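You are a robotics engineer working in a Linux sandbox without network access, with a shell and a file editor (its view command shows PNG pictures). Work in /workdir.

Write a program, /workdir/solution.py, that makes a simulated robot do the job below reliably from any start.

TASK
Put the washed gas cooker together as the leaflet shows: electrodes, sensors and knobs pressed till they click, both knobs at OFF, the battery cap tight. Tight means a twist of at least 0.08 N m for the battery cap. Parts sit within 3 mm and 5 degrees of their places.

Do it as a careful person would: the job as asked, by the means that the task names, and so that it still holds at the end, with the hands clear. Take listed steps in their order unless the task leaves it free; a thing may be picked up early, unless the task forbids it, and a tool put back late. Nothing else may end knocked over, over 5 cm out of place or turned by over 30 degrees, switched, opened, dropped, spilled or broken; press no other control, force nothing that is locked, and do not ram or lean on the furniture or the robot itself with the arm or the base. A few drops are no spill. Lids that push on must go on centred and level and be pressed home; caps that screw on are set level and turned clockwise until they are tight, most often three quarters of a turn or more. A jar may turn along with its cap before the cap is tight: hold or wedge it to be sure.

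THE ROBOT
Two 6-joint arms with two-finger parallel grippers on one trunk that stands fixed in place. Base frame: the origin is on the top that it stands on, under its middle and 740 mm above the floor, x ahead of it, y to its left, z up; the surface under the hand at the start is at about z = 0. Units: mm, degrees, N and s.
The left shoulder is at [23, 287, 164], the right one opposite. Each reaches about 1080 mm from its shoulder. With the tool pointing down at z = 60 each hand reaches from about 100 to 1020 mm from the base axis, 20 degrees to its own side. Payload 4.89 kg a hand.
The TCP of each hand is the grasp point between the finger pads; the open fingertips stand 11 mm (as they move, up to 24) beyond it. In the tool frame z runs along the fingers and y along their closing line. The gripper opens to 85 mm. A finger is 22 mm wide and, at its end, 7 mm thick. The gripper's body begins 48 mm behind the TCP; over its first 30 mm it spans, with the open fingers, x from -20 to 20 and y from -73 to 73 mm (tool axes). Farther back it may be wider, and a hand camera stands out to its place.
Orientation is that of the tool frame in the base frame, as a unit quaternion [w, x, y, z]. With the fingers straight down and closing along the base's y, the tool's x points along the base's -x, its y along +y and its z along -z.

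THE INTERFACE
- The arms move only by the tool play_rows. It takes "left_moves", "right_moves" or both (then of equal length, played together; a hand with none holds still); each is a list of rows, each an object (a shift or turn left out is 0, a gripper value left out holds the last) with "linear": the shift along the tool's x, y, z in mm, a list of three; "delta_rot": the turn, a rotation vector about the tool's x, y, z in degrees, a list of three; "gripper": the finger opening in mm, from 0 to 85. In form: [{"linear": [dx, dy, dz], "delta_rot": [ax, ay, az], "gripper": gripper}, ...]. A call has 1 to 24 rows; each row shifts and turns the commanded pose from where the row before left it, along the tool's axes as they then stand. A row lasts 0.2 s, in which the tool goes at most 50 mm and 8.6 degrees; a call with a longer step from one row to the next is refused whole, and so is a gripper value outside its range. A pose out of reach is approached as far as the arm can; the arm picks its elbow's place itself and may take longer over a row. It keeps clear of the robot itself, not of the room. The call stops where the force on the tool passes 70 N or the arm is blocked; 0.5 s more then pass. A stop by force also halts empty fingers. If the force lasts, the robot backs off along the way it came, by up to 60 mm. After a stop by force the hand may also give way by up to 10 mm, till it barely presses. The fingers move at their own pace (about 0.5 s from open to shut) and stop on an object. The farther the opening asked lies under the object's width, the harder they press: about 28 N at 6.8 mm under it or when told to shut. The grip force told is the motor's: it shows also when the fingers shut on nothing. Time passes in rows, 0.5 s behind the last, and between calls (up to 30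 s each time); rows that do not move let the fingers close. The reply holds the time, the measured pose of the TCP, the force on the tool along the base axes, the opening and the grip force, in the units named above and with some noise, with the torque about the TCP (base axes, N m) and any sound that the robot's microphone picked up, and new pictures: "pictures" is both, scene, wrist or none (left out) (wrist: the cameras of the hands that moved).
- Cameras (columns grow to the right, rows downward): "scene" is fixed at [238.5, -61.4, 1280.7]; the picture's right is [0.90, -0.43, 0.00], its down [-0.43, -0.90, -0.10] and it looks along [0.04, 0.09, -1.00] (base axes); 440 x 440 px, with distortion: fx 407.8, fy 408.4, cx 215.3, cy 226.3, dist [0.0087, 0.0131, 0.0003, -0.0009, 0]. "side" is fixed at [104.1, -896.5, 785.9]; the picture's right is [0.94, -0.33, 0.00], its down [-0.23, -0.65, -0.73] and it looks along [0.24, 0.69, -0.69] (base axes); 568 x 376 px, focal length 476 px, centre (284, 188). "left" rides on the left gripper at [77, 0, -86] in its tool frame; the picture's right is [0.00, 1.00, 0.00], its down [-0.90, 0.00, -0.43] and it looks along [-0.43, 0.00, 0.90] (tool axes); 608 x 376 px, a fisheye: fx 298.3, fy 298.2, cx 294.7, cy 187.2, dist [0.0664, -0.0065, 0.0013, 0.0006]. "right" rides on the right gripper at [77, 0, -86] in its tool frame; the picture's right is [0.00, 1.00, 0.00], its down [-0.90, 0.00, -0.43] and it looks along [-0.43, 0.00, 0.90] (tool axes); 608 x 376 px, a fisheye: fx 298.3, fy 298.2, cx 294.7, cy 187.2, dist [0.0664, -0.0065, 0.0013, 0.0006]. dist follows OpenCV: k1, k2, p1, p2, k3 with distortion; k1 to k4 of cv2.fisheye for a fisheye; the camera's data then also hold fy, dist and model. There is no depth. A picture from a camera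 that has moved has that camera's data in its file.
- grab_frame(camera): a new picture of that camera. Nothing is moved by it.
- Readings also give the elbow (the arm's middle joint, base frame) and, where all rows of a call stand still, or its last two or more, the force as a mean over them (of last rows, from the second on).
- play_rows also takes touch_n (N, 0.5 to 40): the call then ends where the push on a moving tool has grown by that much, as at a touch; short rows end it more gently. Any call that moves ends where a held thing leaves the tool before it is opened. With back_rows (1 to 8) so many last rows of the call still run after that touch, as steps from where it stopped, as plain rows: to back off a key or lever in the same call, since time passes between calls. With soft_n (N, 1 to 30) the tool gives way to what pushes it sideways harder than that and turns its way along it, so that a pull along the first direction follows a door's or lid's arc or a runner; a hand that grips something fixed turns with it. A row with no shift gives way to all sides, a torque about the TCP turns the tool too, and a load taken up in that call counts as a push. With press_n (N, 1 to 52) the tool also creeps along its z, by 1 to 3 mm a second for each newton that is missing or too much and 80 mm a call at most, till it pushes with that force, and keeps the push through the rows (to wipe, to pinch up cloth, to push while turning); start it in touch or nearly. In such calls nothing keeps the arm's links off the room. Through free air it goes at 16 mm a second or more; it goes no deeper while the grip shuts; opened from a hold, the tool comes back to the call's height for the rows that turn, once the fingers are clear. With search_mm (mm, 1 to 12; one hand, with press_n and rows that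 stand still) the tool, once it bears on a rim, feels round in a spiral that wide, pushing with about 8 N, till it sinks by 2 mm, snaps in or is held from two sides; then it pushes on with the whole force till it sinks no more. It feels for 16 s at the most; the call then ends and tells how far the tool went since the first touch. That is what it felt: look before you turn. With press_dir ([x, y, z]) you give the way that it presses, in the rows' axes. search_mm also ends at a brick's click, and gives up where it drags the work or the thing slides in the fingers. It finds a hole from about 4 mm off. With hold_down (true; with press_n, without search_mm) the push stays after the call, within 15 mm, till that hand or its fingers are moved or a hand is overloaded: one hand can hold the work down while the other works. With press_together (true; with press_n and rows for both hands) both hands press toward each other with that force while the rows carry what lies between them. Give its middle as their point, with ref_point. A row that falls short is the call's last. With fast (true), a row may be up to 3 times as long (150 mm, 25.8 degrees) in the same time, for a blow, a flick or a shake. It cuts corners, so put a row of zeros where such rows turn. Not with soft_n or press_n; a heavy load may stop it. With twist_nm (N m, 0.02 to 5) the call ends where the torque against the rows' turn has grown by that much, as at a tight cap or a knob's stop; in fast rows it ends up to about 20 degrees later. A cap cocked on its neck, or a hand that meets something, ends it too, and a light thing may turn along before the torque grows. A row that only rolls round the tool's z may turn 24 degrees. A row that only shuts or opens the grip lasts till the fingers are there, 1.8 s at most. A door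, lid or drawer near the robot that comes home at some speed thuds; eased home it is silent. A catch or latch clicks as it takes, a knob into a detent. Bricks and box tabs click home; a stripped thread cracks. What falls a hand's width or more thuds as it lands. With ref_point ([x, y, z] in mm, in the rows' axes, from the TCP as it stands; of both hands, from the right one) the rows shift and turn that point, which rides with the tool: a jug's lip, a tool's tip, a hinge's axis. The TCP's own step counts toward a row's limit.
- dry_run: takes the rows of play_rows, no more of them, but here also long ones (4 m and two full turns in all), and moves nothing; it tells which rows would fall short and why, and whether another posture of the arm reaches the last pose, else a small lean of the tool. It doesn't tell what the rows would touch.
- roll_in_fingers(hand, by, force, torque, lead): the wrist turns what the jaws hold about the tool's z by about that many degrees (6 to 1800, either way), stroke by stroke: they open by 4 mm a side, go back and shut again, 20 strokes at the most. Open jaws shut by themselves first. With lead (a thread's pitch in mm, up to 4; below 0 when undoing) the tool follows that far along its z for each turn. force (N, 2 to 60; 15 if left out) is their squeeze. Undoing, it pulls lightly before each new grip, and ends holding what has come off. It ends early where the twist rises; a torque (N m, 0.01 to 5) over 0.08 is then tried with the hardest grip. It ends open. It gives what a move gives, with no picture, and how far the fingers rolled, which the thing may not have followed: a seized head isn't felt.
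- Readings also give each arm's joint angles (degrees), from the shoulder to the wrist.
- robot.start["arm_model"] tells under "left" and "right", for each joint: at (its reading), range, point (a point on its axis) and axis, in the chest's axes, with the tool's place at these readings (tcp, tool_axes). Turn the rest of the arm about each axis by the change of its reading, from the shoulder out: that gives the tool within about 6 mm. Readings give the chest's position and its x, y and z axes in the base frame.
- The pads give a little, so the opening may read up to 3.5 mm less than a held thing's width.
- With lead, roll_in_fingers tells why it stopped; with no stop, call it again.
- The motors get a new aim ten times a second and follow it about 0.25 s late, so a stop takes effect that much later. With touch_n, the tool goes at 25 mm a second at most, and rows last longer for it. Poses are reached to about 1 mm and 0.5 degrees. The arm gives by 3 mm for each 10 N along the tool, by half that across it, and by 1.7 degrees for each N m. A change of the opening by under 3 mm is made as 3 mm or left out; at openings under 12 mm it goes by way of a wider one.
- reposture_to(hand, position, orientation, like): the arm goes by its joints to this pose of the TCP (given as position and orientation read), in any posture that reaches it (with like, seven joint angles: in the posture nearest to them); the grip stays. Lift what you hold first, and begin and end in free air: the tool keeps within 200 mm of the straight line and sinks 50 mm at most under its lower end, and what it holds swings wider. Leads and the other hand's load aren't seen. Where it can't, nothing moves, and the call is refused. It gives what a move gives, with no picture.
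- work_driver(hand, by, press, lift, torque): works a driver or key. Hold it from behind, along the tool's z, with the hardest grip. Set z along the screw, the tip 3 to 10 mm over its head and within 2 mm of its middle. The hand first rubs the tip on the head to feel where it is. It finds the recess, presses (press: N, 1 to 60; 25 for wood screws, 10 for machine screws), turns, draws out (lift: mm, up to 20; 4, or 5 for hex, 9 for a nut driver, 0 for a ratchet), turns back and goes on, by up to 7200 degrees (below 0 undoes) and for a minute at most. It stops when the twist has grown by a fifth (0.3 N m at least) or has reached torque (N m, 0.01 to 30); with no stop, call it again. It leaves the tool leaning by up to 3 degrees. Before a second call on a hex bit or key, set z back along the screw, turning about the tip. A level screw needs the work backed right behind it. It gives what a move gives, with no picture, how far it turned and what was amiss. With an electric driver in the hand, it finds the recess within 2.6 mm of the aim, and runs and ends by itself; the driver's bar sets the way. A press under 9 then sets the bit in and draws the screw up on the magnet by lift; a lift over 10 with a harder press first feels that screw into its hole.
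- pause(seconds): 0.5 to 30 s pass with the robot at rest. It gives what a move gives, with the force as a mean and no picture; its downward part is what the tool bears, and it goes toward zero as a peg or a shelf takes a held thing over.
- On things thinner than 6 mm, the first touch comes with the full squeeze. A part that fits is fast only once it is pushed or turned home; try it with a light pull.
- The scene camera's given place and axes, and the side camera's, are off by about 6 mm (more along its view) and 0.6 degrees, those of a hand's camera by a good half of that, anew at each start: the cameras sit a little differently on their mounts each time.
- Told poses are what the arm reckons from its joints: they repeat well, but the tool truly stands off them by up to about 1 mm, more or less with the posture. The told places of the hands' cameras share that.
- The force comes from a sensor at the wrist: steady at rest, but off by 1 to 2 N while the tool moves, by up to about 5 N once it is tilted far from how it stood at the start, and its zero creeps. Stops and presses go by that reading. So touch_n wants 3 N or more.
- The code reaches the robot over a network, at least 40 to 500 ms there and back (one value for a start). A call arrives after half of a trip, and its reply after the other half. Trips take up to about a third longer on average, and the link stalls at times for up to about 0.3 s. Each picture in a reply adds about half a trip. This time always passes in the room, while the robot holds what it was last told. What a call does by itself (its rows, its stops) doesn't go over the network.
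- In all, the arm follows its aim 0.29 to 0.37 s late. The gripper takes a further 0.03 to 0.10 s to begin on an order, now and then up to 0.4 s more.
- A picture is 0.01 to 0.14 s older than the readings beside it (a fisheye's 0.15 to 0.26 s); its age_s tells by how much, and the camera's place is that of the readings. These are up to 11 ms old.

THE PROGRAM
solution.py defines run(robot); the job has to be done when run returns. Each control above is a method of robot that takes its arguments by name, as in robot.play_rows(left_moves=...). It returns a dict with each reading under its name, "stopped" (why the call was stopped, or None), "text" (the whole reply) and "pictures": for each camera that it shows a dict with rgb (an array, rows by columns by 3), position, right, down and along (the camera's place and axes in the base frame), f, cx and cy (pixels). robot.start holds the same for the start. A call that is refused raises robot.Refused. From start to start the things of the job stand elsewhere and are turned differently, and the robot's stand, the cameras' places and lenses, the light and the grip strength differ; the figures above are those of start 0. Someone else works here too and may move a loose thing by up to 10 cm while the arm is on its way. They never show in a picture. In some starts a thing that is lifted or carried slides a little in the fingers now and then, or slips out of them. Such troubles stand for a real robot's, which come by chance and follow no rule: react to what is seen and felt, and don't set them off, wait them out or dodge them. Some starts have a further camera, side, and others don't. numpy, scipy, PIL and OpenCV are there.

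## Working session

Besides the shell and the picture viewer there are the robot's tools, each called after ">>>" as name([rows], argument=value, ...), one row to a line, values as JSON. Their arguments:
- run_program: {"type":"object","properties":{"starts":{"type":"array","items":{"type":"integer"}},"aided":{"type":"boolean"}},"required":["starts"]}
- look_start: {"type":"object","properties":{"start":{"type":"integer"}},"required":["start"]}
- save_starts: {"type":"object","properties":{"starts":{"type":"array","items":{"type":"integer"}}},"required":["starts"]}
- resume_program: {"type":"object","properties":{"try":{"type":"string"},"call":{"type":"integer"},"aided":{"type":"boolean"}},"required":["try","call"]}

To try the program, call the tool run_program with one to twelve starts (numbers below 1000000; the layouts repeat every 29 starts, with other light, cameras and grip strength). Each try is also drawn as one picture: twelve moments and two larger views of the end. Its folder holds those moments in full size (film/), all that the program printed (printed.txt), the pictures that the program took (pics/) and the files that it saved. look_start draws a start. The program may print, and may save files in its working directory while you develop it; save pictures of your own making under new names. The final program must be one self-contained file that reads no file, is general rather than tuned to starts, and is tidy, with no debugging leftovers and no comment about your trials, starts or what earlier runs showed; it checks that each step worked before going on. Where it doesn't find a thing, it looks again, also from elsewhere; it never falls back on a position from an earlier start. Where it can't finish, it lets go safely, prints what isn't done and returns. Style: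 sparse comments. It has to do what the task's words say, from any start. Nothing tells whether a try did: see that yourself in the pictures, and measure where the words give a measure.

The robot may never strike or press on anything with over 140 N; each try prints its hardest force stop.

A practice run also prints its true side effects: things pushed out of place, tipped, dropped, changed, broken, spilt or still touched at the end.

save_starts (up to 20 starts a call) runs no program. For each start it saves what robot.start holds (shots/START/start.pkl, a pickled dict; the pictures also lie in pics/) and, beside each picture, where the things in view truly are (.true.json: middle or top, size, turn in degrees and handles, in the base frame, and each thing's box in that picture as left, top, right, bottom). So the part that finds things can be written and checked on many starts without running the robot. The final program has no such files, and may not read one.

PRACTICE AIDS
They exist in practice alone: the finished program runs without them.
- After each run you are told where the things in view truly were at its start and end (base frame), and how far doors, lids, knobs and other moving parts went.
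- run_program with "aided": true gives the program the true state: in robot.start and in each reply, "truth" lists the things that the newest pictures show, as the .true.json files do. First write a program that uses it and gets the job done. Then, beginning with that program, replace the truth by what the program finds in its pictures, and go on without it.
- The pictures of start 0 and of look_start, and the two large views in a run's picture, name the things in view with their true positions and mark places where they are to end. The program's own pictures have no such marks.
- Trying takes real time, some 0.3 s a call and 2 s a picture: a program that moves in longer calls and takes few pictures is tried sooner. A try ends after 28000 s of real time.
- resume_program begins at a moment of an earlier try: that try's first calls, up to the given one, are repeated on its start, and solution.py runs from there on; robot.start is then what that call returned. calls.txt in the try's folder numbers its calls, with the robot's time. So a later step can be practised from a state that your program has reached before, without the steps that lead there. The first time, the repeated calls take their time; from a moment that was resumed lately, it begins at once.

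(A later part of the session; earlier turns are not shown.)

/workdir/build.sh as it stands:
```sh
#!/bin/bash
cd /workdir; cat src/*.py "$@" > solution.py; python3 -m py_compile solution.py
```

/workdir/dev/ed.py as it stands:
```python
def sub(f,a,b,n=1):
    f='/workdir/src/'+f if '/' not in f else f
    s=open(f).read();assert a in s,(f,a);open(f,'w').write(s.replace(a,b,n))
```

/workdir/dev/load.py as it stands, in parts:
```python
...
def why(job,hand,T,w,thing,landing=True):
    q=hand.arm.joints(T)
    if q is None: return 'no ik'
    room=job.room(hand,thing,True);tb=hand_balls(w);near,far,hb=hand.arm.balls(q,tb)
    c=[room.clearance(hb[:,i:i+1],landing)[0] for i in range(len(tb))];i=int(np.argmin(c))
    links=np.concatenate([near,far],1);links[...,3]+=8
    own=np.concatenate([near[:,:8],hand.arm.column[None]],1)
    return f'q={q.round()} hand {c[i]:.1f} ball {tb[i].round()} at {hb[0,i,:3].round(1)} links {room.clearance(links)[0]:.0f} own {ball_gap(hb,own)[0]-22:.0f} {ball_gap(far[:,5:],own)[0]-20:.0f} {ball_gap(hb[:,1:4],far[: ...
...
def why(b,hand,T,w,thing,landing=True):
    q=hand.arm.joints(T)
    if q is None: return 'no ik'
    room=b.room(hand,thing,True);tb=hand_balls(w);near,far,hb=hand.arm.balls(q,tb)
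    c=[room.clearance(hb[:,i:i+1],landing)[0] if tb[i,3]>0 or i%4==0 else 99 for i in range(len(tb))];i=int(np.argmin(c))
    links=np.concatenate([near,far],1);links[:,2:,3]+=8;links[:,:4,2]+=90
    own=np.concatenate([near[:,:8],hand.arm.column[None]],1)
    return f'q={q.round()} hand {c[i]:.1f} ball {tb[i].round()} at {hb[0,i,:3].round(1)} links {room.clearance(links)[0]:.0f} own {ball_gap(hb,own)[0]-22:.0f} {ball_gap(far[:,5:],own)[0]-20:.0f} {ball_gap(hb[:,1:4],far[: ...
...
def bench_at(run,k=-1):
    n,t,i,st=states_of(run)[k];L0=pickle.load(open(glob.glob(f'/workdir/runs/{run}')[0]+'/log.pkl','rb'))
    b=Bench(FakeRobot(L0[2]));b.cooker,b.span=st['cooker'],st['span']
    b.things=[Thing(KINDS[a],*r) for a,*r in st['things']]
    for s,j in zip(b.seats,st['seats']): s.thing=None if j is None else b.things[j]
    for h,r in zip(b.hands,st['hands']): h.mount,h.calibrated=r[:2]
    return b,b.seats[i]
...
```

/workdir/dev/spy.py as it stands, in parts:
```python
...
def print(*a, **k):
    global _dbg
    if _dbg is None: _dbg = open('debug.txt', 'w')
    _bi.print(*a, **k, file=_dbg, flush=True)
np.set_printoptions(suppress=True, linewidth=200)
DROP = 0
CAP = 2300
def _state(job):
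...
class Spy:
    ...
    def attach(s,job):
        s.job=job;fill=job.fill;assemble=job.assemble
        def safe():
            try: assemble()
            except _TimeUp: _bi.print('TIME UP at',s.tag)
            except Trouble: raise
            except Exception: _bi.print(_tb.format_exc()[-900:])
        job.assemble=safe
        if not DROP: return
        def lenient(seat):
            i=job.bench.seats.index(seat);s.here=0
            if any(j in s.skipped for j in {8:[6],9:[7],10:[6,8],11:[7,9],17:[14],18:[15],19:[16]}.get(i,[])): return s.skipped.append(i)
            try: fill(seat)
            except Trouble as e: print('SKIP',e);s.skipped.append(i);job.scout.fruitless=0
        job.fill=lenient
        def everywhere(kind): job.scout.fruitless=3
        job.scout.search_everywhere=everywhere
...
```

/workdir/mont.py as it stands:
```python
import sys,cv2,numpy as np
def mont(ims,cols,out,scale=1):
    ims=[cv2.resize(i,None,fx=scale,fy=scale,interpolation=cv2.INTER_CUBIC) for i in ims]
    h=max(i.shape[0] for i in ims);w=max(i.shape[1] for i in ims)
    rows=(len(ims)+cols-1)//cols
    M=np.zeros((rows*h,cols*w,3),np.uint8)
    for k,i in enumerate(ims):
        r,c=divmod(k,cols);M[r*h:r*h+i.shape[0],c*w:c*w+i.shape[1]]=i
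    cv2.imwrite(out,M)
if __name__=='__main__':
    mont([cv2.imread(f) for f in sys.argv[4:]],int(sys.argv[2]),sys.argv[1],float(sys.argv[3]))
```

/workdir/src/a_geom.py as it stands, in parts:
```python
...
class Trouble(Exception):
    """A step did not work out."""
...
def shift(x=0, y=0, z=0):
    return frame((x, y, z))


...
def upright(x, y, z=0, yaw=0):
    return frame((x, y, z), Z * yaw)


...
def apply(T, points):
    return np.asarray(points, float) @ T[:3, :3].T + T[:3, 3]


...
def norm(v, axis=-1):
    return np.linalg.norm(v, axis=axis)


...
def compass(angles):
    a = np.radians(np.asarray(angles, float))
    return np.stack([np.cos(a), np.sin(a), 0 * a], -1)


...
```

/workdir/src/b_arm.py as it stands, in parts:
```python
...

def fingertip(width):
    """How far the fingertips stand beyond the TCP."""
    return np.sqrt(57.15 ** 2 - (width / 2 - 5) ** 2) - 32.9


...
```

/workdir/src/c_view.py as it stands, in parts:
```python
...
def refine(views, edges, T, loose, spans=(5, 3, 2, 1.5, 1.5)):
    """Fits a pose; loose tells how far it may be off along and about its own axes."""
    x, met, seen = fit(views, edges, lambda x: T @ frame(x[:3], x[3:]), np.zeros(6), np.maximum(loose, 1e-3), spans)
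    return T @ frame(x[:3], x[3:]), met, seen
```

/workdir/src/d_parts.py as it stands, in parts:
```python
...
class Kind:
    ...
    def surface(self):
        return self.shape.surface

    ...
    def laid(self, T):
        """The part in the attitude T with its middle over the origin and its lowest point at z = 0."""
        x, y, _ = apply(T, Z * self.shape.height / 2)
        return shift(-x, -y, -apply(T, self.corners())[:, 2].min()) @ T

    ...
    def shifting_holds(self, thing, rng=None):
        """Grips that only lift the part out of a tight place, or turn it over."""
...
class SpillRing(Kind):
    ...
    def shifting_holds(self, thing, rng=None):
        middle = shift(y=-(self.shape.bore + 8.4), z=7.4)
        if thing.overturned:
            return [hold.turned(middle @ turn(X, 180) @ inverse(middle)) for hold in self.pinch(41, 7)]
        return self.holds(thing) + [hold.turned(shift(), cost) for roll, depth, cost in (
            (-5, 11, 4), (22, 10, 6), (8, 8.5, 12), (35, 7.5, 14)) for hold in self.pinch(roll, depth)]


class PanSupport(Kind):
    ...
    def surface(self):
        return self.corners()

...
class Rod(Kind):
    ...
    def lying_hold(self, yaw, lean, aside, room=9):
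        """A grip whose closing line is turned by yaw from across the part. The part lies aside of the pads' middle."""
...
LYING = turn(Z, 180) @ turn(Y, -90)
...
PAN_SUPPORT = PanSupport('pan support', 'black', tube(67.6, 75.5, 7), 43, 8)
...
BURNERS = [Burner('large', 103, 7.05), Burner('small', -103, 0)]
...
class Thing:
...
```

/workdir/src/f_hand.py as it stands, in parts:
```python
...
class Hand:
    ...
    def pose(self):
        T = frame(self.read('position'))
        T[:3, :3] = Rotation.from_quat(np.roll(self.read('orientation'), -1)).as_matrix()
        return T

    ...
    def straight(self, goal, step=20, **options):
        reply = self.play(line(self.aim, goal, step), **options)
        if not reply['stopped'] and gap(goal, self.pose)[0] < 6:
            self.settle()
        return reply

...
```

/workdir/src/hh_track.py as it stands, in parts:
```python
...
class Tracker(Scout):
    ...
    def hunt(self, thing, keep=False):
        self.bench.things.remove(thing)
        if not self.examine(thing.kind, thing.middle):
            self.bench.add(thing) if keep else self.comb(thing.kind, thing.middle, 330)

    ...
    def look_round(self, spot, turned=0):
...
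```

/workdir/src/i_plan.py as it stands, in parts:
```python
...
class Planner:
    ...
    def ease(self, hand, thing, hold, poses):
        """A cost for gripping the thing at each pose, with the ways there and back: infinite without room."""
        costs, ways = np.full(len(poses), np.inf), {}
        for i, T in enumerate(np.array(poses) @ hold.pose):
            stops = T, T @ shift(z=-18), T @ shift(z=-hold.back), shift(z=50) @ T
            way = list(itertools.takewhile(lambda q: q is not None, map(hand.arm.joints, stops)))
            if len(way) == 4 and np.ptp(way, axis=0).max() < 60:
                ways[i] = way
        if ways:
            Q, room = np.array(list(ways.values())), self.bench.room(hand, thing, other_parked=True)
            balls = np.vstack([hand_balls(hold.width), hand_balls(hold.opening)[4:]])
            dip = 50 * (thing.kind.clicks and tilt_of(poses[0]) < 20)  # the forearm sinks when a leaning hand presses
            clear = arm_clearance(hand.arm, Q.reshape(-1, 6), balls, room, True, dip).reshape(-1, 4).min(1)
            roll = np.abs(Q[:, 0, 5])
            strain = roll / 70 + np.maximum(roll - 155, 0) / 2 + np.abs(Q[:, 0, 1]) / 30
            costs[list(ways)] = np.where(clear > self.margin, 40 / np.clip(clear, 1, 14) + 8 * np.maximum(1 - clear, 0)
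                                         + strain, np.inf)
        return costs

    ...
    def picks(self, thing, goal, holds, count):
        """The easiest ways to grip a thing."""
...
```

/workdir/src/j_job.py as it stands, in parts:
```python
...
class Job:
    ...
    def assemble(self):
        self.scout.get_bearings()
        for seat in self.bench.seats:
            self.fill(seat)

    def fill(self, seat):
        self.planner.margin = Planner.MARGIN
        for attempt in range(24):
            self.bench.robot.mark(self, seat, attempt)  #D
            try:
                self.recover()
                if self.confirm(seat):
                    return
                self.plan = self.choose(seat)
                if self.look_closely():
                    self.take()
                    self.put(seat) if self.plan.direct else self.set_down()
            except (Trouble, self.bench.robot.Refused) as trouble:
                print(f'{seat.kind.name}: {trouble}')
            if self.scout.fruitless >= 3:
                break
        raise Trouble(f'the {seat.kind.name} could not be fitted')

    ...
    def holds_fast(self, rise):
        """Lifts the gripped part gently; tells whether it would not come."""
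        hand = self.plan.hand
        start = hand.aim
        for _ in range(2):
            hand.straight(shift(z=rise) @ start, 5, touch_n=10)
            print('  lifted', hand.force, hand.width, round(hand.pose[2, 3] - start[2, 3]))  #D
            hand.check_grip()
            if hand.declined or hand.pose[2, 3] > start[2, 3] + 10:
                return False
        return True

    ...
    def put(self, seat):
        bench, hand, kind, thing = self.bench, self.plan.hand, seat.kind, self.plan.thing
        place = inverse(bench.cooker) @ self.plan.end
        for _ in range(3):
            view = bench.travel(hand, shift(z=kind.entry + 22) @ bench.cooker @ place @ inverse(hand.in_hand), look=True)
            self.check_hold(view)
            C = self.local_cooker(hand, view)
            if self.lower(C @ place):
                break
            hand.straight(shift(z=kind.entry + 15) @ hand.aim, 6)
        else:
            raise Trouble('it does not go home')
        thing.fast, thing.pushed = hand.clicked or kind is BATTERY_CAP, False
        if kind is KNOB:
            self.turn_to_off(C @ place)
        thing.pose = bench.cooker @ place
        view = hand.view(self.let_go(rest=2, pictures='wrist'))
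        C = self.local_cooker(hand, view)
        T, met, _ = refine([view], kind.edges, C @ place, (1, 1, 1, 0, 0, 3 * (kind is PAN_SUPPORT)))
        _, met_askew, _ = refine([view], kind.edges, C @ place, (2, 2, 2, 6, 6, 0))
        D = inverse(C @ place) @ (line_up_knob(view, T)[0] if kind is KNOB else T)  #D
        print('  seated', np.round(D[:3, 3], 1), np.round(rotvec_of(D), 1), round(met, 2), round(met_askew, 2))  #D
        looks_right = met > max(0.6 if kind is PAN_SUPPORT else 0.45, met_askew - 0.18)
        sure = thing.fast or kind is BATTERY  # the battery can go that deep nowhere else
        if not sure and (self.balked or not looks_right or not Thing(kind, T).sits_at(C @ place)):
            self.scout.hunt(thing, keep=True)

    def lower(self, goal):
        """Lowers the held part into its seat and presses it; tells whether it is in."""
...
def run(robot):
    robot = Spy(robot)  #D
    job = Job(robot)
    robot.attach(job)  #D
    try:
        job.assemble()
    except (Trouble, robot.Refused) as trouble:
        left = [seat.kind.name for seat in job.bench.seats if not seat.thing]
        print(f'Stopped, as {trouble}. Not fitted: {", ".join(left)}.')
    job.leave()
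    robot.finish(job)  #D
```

```bash
cd /workdir && grep -n -v 'fallen?' runs/023_start65/debug.txt | sed -n '1,70p' | cut -c1-200; ls runs/023_start65/pics | head -70 | tr '\n' ' '
```

```text
1:calibrated left [439.2   5.2  61.5] [ 3.3  -1.03 -1.27  0.05  0.32  0.08] 0.69 0.83
2:calibrated right [439.9   5.2  61.5] [ 1.11 -1.03  3.98 -0.28 -0.04 -0.05] 0.74 0.82
3:  found rack [244.   0.   9.] 0 0.82
4:  found large spill ring [368. 316.   7.] 0 0.73
5:  found small spill ring [ 349. -408.    7.] 0 0.67
6:  found large burner head [ 204. -282.   10.] 0 0.73
7:  found small burner head [435. 432.  10.] 0 0.73
8:  found large flame ring [203. 362.   6.] 0 0.76
9:  found small flame ring [ 334. -541.    6.] 0 0.74
10:  found large burner cap [ 512. -395.    7.] 0 0.86
11:  found small burner cap [320. 436.   7.] 0 0.77
12:  found pan support [635. 348.   4.] 13 0.79
13:  found pan support [ 691. -356.    4.] 35 0.81
14:  found knob bezel [ 518. -276.    4.] 0 0.54
15:  found knob bezel [138.  78.   4.] 0 0.68
16:  found gas knob [152. 221.  12.] 0 0.84
17:  found gas knob [ 315. -263.   12.] 0 0.85
18:  found battery cap [ 190. -194.   12.] 0 0.89
19:  found battery [279. -71.  25.] 0 0.76
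20:  found flame sensor [ 86. -47.   4.] -124 0.71
21:  found flame sensor [129.   6.   4.] 101 0.58
22:  found spark electrode [265. 146.   4.] 79 0.64
23:  found spark electrode [ 245. -118.    4.] 179 0.6
24:  missing [] 19
25:== 0 flame sensor 0 # 30 130.9
26:  plan shift right [ 86. -47.   4.] tilt 90 8.0 33 55 [-169.   51.   15.] 38.2 [190. 162.   4.] 90
27:  look [ 94.9 -32.3   4.4] [0.5 0.4] 0.72 [1.57 0.7 ] False
28:   #34 play_rows {'touch_n': 3} stopped in row 16 (right hand): the force on the tool changed by as much as was asked; the commanded pose now  
29:  at [ 0.6 -0.2  1.2] [-1.6  0.9  1. ]
30:  shut [ 0.4 -0.1 -0. ] [-1.   0.5  0.4] 32.7
31:  lifted [-0.6  0.8 -1. ] 32.7 49
32:   #40 play_rows {'touch_n': 3} stopped in row 12 (right hand): the force on the tool changed by as much as was asked; the commanded pose now  
33:  set down [ 0.4 -0.4 -0.2] [-0.3  0.2  0.6] 32.7
34:== 0 flame sensor 1 # 42 189.3
35:  plan direct right [190. 145.   4.] tilt 90 1.7 9 55 [-113.  113.   25.] 12.1 [507.  81.  68.] 0
36:  look [185.1 162.1   4.4] [5.  0.6] 0.79 [1.43 0.7 ] False
37:   #47 play_rows {'touch_n': 3} stopped in row 14 (right hand): the force on the tool changed by as much as was asked; the commanded pose now  
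38:  at [-0.2  0.1  0.6] [-1.2  1.6  0.3]
39:  shut [-0.2  0.1  0.6] [-1.1  1.7  0.2] 8.9
40:  lifted [-1.1  1.5 -0.5] 8.9 50
41:  in hand [-0.1  0.2 -0. ] 0.56 slid [-0.4  0.2 -0.7] 0.55 8.9
42:  cooker [-0.4  0.3  0.2] [0.04 0.05 0.1 ] 0.75 0.31
43:   #53 play_rows {'touch_n': 4} stopped in row 9 (right hand): the force on the tool changed by as much as was asked; the commanded pose now l 
44:  down [0.5 0.4 1.7] [-2.8  3.5  0.6] 8.9 False
45:   #54 play_rows {'press_n': 24, 'press_dir': [-0.9066593547793124, -0.002645889164863746, 0.42185520461609577]} None {'heard': 'snap'}
46:  pressed [-0.1  0.3 -3.8] [-7.6  2.9 22.1] 8.9 True
47:  cooker [-0.4  0.2  0.4] [0.05 0.06 0.14] 0.69 0.49
48:  seated [-0.4  0.   0. ] [0. 0. 0.] 0.68 0.7
49:== 1 flame sensor 0 # 56 226.1
50:  plan shift right [129.   6.   4.] tilt 90 7.5 9 55 [-136.   85.   36.] 38.0 [ 410. -291.    4.] 90
51:  look [120.8 -16.4   4.4] [12.8  8.5] 0.09 [0.16 0.08] False
52:  missing ['flame sensor'] 4
53:  hunt examine flame sensor [129.   6.   4.] 4 # 66 cpu 39
57:  hunt verify flame sensor [237.  -0.  28.] 8 # 71 cpu 46
61:  hunt verify flame sensor [221. -14.   2.] 12 # 76 cpu 54
65:== 1 flame sensor 1 # 76 320.5
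66:  missing ['flame sensor'] 25
67:  hunt comb flame sensor [440.   5.  62.] 30 # 142 cpu 72
122:  hunt verify flame sensor [ 327. -206.    6.] 34 # 147 cpu 168
126:  hunt verify flame sensor [496. 221.   6.] 38 # 152 cpu 177
130:  hunt verify flame sensor [ 404. -205.    2.] 42 # 157 cpu 188
134:  hunt verify flame sensor [ 435. -207.    6.] 46 # 162 cpu 198
138:  hunt examine flame sensor [440. 108.  62.] 4 # 166 cpu 209
142:  hunt verify flame sensor [574. 114.  61.] 8 # 172 cpu 218
146:  hunt verify flame sensor [318.  22.  66.] 12 # 177 cpu 221
150:  hunt examine flame sensor [439. -98.  62.] 4 # 181 cpu 230
154:  hunt verify flame sensor [322. -86.  70.] 8 # 187 cpu 238
158:  hunt verify flame sensor [465. -98.  83.] 12 # 192 cpu 246
162:flame sensor: it had to be sought
163:== 1 flame sensor 2 # 192 904.7
000_left.json 000_left.png 000_right.json 000_right.png 000_scene.json 000_scene.png 000_side.json 000_side.png 002_left.json 002_left.png 004_left.json 004_left.png 005_left.json 005_left.png 007_left.json 007_left.png 008_left.json 008_left.png 010_left.json 010_left.png 011_left.json 011_left.png 015_left.json 015_left.png 016_left.json 016_left.png 017_left.json 017_left.png 019_left.json 019_left.png 020_left.json 020_left.png 022_left.json 022_left.png 024_left.json 024_left.png 027_right.json 027_right.png 028_right.json 028_right.png 030_right.json 030_right.png 031_right.json 031_right.png 033_right.json 033_right.png 036_right.json 036_right.png 037_right.json 037_right.png 039_right.json 039_right.png 042_right.json 042_right.png 043_right.json 043_right.png 045_right.json 045_right.png 046_right.json 046_right.png 063_right.json 063_right.png 071_right.json 071_right.png 077_right.json 077_right.png 078_right.json 078_right.png 080_right.json 080_right.png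 
```

```bash
cd /workdir && cat > dev/t65.py <<'E'
import os;os.environ['OMP_NUM_THREADS']='1';os.environ['OPENBLAS_NUM_THREADS']='1'
import sys,time; sys.path.insert(0,'/workdir/dev')
import load
from load import *
from multiprocessing import Pool
b,seat=bench_at('023_start65',3)
P=Planner(b);P.margin=-1.3
for t in b.loose:
    if t.kind is SENSOR: b.things.remove(t)
def one(a):
    th,d,o=a
    T=upright(0,0,0,th+o)@SENSOR.laid(LYING);t=Thing(SENSOR,T)
    for r in np.arange(40,90,.5):
        t.pose=shift(*compass(th)*r)@T
        if norm(apply(t.pose,SENSOR.surface())[:,:2]).min()>48+d: break
    b.things.append(t)
    p=P.picks(t,None,SENSOR.shifting_holds(t),1) or P.picks(t,None,SENSOR.shifting_holds(t,b.rng),1)
    b.things.remove(t)
    return round(p[0].cost) if p else 0
A=[(th,d,o) for th in (0,25,50,75,100) for d in (0,5,12) for o in (0,30,60,90,120,150)]
with Pool(2) as p: R=p.map(one,A,1)
R=np.reshape(R,(5,3,6))
for th,r in zip((0,25,50,75,100),R): print(th,*r)
E
time timeout 575 python3 dev/t65.py
```

```text
0 [0 0 0 0 0 0] [50 64  0  0  0  0] [25 31  0  0  0 43]
25 [61 71  0  0  0  0] [31 33  0  0  0  0] [23 25  0  0  0 31]
50 [34  0  0  0  0  0] [23  0  0  0  0 39] [21 33  0  0  0 22]
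75 [0 0 0 0 0 0] [68 52  0  0  0  0] [19 24 72  0 67 26]
100 [59  0  0  0  0  0] [60 52  0  0  0  0] [77 23 55  0  0  0]
real	8m14.594s
user	16m8.874s
sys	0m0.156s
```

```bash
cd /workdir && cat > dev/t66.py <<'E'
import sys,time; sys.path.insert(0,'/workdir/dev')
import load
from load import *
np.set_printoptions(suppress=True,linewidth=200,precision=1)
b,seat=bench_at('023_start65',3)
P=Planner(b);P.margin=-1.3
for t in b.loose:
    if t.kind is SENSOR: b.things.remove(t)
for th,d,o in ((0,12,90),(50,5,90),(0,2,90)):
    T=upright(0,0,0,th+o)@SENSOR.laid(LYING);t=Thing(SENSOR,T)
    for r in np.arange(40,90,.5):
        t.pose=shift(*compass(th)*r)@T
        if norm(apply(t.pose,SENSOR.surface())[:,:2]).min()>48+d: break
    print(th,d,o,t.middle)
    hs=[SENSOR.lying_hold(y,s*l,s*a) for y in (90,270) for l,a in ((25,7),(42,8),(55,8)) for s in (1,-1)]
    for h in hs:
        G=t.pose@h.pose
        if G[:2,2]@compass(th)[:2]<0:
            for hand in b.hands: print('  ',hand.side,G[:3,2].round(2),G[2,0].round(2),why(b,hand,G,h.opening,t))
E
time timeout 575 python3 dev/t66.py
```

```text
0 12 90 [64.5  0.   4.4]
   left [-0.4  0.  -0.9] -0.42 q=[  57.   11.  132.  129.   69. -125.] hand -11.5 ball [  0. -22. -70.  26.] at [96.5 22.  89.5] links 24 own 227 151 124
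   right [-0.4  0.  -0.9] -0.42 q=[  57.   11.  132.  129.   69. -125.] hand -11.5 ball [  0. -22. -70.  26.] at [96.5 22.  89.5] links 24 own 227 151 124
   left [-0.7  0.  -0.7] -0.67 q=[  50.   16.  128.  114.   59. -138.] hand 7.3 ball [ -44.    0. -100.   26.] at [106.5  -0.  128.8] links 48 own 223 164 125
   right [-0.7  0.  -0.7] -0.67 q=[  50.   16.  128.  114.   59. -138.] hand 7.3 ball [ -44.    0. -100.   26.] at [106.5   0.  128.8] links 48 own 223 164 125
   left [-0.8  0.  -0.6] -0.82 q=[  46.   22.  124.  101.   54. -149.] hand -12.2 ball [ 82.   0. -98.  24.] at [204.1   0.   11.8] links 48 own 225 177 125
   right [-0.8  0.  -0.6] -0.82 q=[  46.   22.  124.  101.   54. -149.] hand -12.2 ball [ 82.   0. -98.  24.] at [204.1  -0.   11.8] links 48 own 225 177 125
   left [-0.4  0.  -0.9] 0.42 q=[ 57.  11. 132. 129.  69.  55.] hand -17.8 ball [ 82.   0. -98.  24.] at [ 34.    0.  149.5] links 24 own 227 151 124
   right [-0.4  0.  -0.9] 0.42 q=[ 57.  11. 132. 129.  69.  55.] hand -17.8 ball [ 82.   0. -98.  24.] at [ 34.    0.  149.5] links 24 own 227 151 124
   left [-0.7  0.  -0.7] 0.67 q=[ 50.  16. 128. 114.  59.  42.] hand 9.5 ball [ 6. 21. 22.  0.] at [53.5 21.  12.4] links 48 own 223 164 123
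   right [-0.7  0.  -0.7] 0.67 q=[ 50.  16. 128. 114.  59.  42.] hand 9.5 ball [ 6. 21. 22.  0.] at [53.5 21.  12.4] links 48 own 223 164 123
   left [-0.8  0.  -0.6] 0.82 q=[ 46.  22. 124. 101.  54.  31.] hand 11.4 ball [ 6. 21. 22.  0.] at [55.6 21.  14.7] links 48 own 225 177 120
   right [-0.8  0.  -0.6] 0.82 q=[ 46.  22. 124. 101.  54.  31.] hand 11.4 ball [ 6. 21. 22.  0.] at [55.6 21.  14.7] links 48 own 225 177 120
50 5 90 [37.  44.   4.4]
   left [-0.3 -0.3 -0.9] -0.42 q=[ 55.   0. 155. 162.  66. -74.] hand -5.4 ball [  0.  50. -62.  24.] at [93.6 33.8 82.3] links 33 own 151 28 100
   right [-0.3 -0.3 -0.9] -0.42 q=[  71.   22.  113.  111.   81. -161.] hand -5.4 ball [  0.  50. -62.  24.] at [93.6 33.8 82.3] links -9 own 313 203 98
   left [-0.4 -0.5 -0.7] -0.67 no ik
   right [-0.4 -0.5 -0.7] -0.67 q=[  69.   31.  101.   91.   78. -166.] hand 6.0 ball [-11. -21.  11.   0.] at [15.9 51.6 24.2] links -19 own 316 220 99
   left [-0.5 -0.6 -0.6] -0.82 no ik
   right [-0.5 -0.6 -0.6] -0.82 q=[  68.   38.   92.   77.   76. -170.] hand -12.2 ball [ 82.   0. -98.  24.] at [126.7 151.   11.8] links -45 own 309 230 100
   left [-0.3 -0.3 -0.9] 0.42 q=[ 55.   0. 155. 162.  66. 106.] hand -27.4 ball [ 82.   0. -98.  24.] at [ 17.3  20.7 149.5] links 33 own 151 28 107
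   right [-0.3 -0.3 -0.9] 0.42 q=[ 71.  22. 113. 111.  81.  19.] hand -27.4 ball [ 82.   0. -98.  24.] at [ 17.3  20.7 149.5] links -9 own 281 203 94
   left [-0.4 -0.5 -0.7] 0.67 no ik
   right [-0.4 -0.5 -0.7] 0.67 q=[ 69.  31. 101.  91.  78.  14.] hand 3.0 ball [ 6. 21. 22.  0.] at [13.8 49.1 12.4] links -19 own 284 220 94
   left [-0.5 -0.6 -0.6] 0.82 no ik
   right [-0.5 -0.6 -0.6] 0.82 q=[68. 38. 92. 77. 76. 10.] hand 5.0 ball [ 6. 21. 22.  0.] at [15.2 50.7 14.7] links -45 own 276 230 94
0 2 90 [54.5  0.   4.4]
   left [-0.4  0.  -0.9] -0.42 q=[  59.   10.  133.  129.   69. -124.] hand -20.8 ball [  0.  22. -70.  26.] at [ 86.5 -22.   89.5] links 17 own 226 150 124
   right [-0.4  0.  -0.9] -0.42 q=[  59.   10.  133.  129.   69. -124.] hand -20.8 ball [  0. -22. -70.  26.] at [86.5 22.  89.5] links 17 own 226 150 124
   left [-0.7  0.  -0.7] -0.67 q=[  51.   16.  129.  115.   58. -137.] hand -0.5 ball [ -44.    0. -100.   26.] at [ 96.5   0.  128.8] links 39 own 221 162 126
   right [-0.7  0.  -0.7] -0.67 q=[  51.   16.  129.  115.   58. -137.] hand -0.5 ball [ -44.    0. -100.   26.] at [ 96.5  -0.  128.8] links 39 own 221 162 126
   left [-0.8  0.  -0.6] -0.82 q=[  47.   22.  124.  102.   53. -148.] hand -12.2 ball [ 82.   0. -98.  24.] at [194.1   0.   11.8] links 54 own 222 175 125
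   right [-0.8  0.  -0.6] -0.82 q=[  47.   22.  124.  102.   53. -148.] hand -12.2 ball [ 82.   0. -98.  24.] at [194.1  -0.   11.8] links 54 own 222 175 125
   left [-0.4  0.  -0.9] 0.42 q=[ 59.  10. 133. 129.  69.  56.] hand -27.7 ball [ 82.   0. -98.  24.] at [ 24.    0.  149.5] links 17 own 226 150 124
   right [-0.4  0.  -0.9] 0.42 q=[ 59.  10. 133. 129.  69.  56.] hand -27.7 ball [ 82.   0. -98.  24.] at [ 24.   -0.  149.5] links 17 own 226 150 124
   left [-0.7  0.  -0.7] 0.67 q=[ 51.  16. 129. 115.  58.  43.] hand 0.3 ball [ 6. 21. 22.  0.] at [43.5 21.  12.4] links 39 own 221 162 124
   right [-0.7  0.  -0.7] 0.67 q=[ 51.  16. 129. 115.  58.  43.] hand 0.3 ball [ 6. 21. 22.  0.] at [43.5 21.  12.4] links 39 own 221 162 124
   left [-0.8  0.  -0.6] 0.82 q=[ 47.  22. 124. 102.  53.  32.] hand 2.2 ball [ 6. 21. 22.  0.] at [45.6 21.  14.7] links 54 own 222 175 121
   right [-0.8  0.  -0.6] 0.82 q=[ 47.  22. 124. 102.  53.  32.] hand 2.2 ball [ 6. 21. 22.  0.] at [45.6 21.  14.7] links 54 own 222 175 121
real	0m1.343s
user	0m1.245s
sys	0m0.129s
```

```bash
cd /workdir && python3 - <<'E'
import sys; sys.path.insert(0,'dev')
from ed import sub
sub('src/b_arm.py','''def fingertip(width):''','''def way_up(T, rise):
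    """Where a hand goes to lift a part: straight up or, under the mast's bracket, back along its fingers."""
    return T @ shift(z=-1.4 * rise) if norm(T[:2, 3]) < 105 else shift(z=rise) @ T


def fingertip(width):''')
sub('src/i_plan.py','T @ shift(z=-hold.back), shift(z=50) @ T','T @ shift(z=-hold.back), way_up(T, 50)')
sub('src/j_job.py','hand.straight(shift(z=rise) @ start, 5, touch_n=10)','hand.straight(way_up(start, rise), 5, touch_n=10)')
E
sed -i 's/for th in (0,25,50,75,100) for d in (0,5,12) for o in (0,30,60,90,120,150)/for th in (0,25,50,75,100) for d in (1,8) for o in (0,45,90,135)/; s/np.reshape(R,(5,3,6))/np.reshape(R,(5,2,4))/' dev/t65.py; time timeout 575 python3 dev/t65.py
```

```text
0 [21 45  0  0] [17 24 39 27]
25 [21 45  0  0] [17 24 39 27]
50 [23  0  0  0] [19 37  0 27]
75 [0 0 0 0] [35 60  0 68]
100 [0 0 0 0] [67 31  0  0]
real	3m4.436s
user	5m59.007s
sys	0m0.132s
```

```bash
cd /workdir && grep -H '^END' runs/024*/debug.txt runs/020*/debug.txt runs/018*/debug.txt; ls -ld --time-style=full-iso runs/024*/solution.py runs/024*/film.png | awk '{print $7,$9}'
```

```text
runs/024_start101/debug.txt:END 332 1099.3 1659 46
runs/024_start102/debug.txt:END 326 1072.8 1769 67
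runs/024_start103/debug.txt:END 385 1284.0 2060 125
runs/024_start106/debug.txt:END 388 1239.7 1957 121
runs/024_start109/debug.txt:END 382 1187.5 1938 147
runs/024_start115/debug.txt:END 356 1249.3 1951 110
runs/024_start93/debug.txt:END 339 1116.2 1704 49
runs/024_start94/debug.txt:END 588 2742.3 3653 553
runs/024_start96/debug.txt:END 357 1154.8 1766 57
runs/024_start97/debug.txt:END 365 1114.1 1869 90
runs/024_start98/debug.txt:END 388 1316.2 2115 146
runs/024_start99/debug.txt:END 353 1105.6 1752 107
runs/020_start12/debug.txt:END 174 565.0 765 93
runs/020_start13/debug.txt:END 329 1195.1 1549 252
runs/020_start16/debug.txt:END 177 524.4 761 101
runs/020_start3/debug.txt:END 189 582.7 817 55
runs/020_start4/debug.txt:END 162 446.8 622 52
runs/020_start6/debug.txt:END 182 585.0 804 96
runs/018_start10/debug.txt:END 420 2311.7 6470 1091
runs/018_start11/debug.txt:END 452 2310.8 6384 992
runs/018_start12/debug.txt:END 481 2316.4 6421 1026
runs/018_start13/debug.txt:END 440 2376.2 7258 1488
runs/018_start14/debug.txt:END 399 2319.7 6589 1154
runs/018_start15/debug.txt:END 316 2348.6 6978 1375
runs/018_start16/debug.txt:END 478 2350.6 6113 949
runs/018_start3/debug.txt:END 586 2213.1 5008 564
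runs/018_start5/debug.txt:END 572 2431.4 5684 680
runs/018_start7/debug.txt:END 407 2351.6 6867 1252
runs/018_start8/debug.txt:END 556 2326.8 5854 827
runs/018_start9/debug.txt:END 441 2325.4 5957 898
00:00:00.000000000 runs/024_start101/film.png
21:47:46.578892544 runs/024_start101/solution.py
00:00:00.000000000 runs/024_start102/film.png
21:47:00.016826300 runs/024_start102/solution.py
00:00:00.000000000 runs/024_start103/film.png
21:46:59.684661112 runs/024_start103/solution.py
00:00:00.000000000 runs/024_start106/film.png
21:47:45.897678526 runs/024_start106/solution.py
00:00:00.000000000 runs/024_start109/film.png
21:47:21.728394739 runs/024_start109/solution.py
00:00:00.000000000 runs/024_start115/film.png
21:47:20.880076743 runs/024_start115/solution.py
00:00:00.000000000 runs/024_start93/film.png
21:47:21.602045839 runs/024_start93/solution.py
00:00:00.000000000 runs/024_start94/film.png
21:46:59.366415965 runs/024_start94/solution.py
00:00:00.000000000 runs/024_start96/film.png
21:47:47.151971574 runs/024_start96/solution.py
00:00:00.000000000 runs/024_start97/film.png
21:46:59.134123889 runs/024_start97/solution.py
00:00:00.000000000 runs/024_start98/film.png
21:47:47.725972414 runs/024_start98/solution.py
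00:00:00.000000000 runs/024_start99/film.png
21:47:21.114587290 runs/024_start99/solution.py
```

```bash
cd /workdir && python3 - <<'E'
import sys; sys.path.insert(0,'dev')
from ed import sub
sub('src/j_job.py','''        for seat in self.bench.seats:
            self.fill(seat)
''','''        for _ in range(3):
            for seat in self.bench.seats:
                if not seat.thing:
                    self.fill(seat)
            for burner in BURNERS:
                self.inspect(burner)
            if all(seat.thing for seat in self.bench.seats):
                return
        raise Trouble('a part does not stay in its seat')

    def inspect(self, burner):
        """Looks a finished burner over; a part that has been knocked out of its seat since is sought again."""
        bench = self.bench
        views = self.scout.look_round(apply(bench.cooker, burner.centre))
        seats = {seat.kind: seat for seat in bench.seats if norm((seat.pose[:3, 3] - burner.centre)[:2]) < 1}
        for stack in [PAN_SUPPORT], [burner.spill_ring], [burner.cap, burner.flame_ring, burner.head]:
            for kind in stack if views else ():
                thing = seats[kind].thing
                T, met, seen = refine(views, kind.edges, thing.pose, (1, 1, 1, 0, 0, 1))
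                print('  inspect', kind.name, np.round((T - thing.pose)[:3, 3], 1), round(met, 2), round(seen, 2), len(views))  #D
                if met > 0.2:
                    break
                seats[kind].thing, thing.seated = None, False
                self.scout.hunt(thing, keep=True)
''')
sub('src/j_job.py','''            except (Trouble, self.bench.robot.Refused) as trouble:
                print(f'{seat.kind.name}: {trouble}')
''','''            except Exception as trouble:
                if isinstance(trouble, _TimeUp): raise  #D
                if not isinstance(trouble, Trouble): _bi.print('EXC', _tb.format_exc()[-700:])  #D
                print(f'{seat.kind.name}: {trouble}')
''')
sub('src/j_job.py','''    except (Trouble, robot.Refused) as trouble:
        left =''','''    except Exception as trouble:
        left =''')
sub('dev/spy.py','DROP = 0\n','DROP = 0.25\n')
sub('dev/spy.py','CAP = 2300','CAP = 2500')
sub('dev/spy.py',"        job.fill=lenient\n","        job.fill=lenient;inspect=job.inspect\n        def look(b):\n            if s.skipped: raise Trouble('skipped')\n            inspect(b)\n        job.inspect=look\n")
E
./build.sh dev/spy.py
```

```text
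(no output)
```

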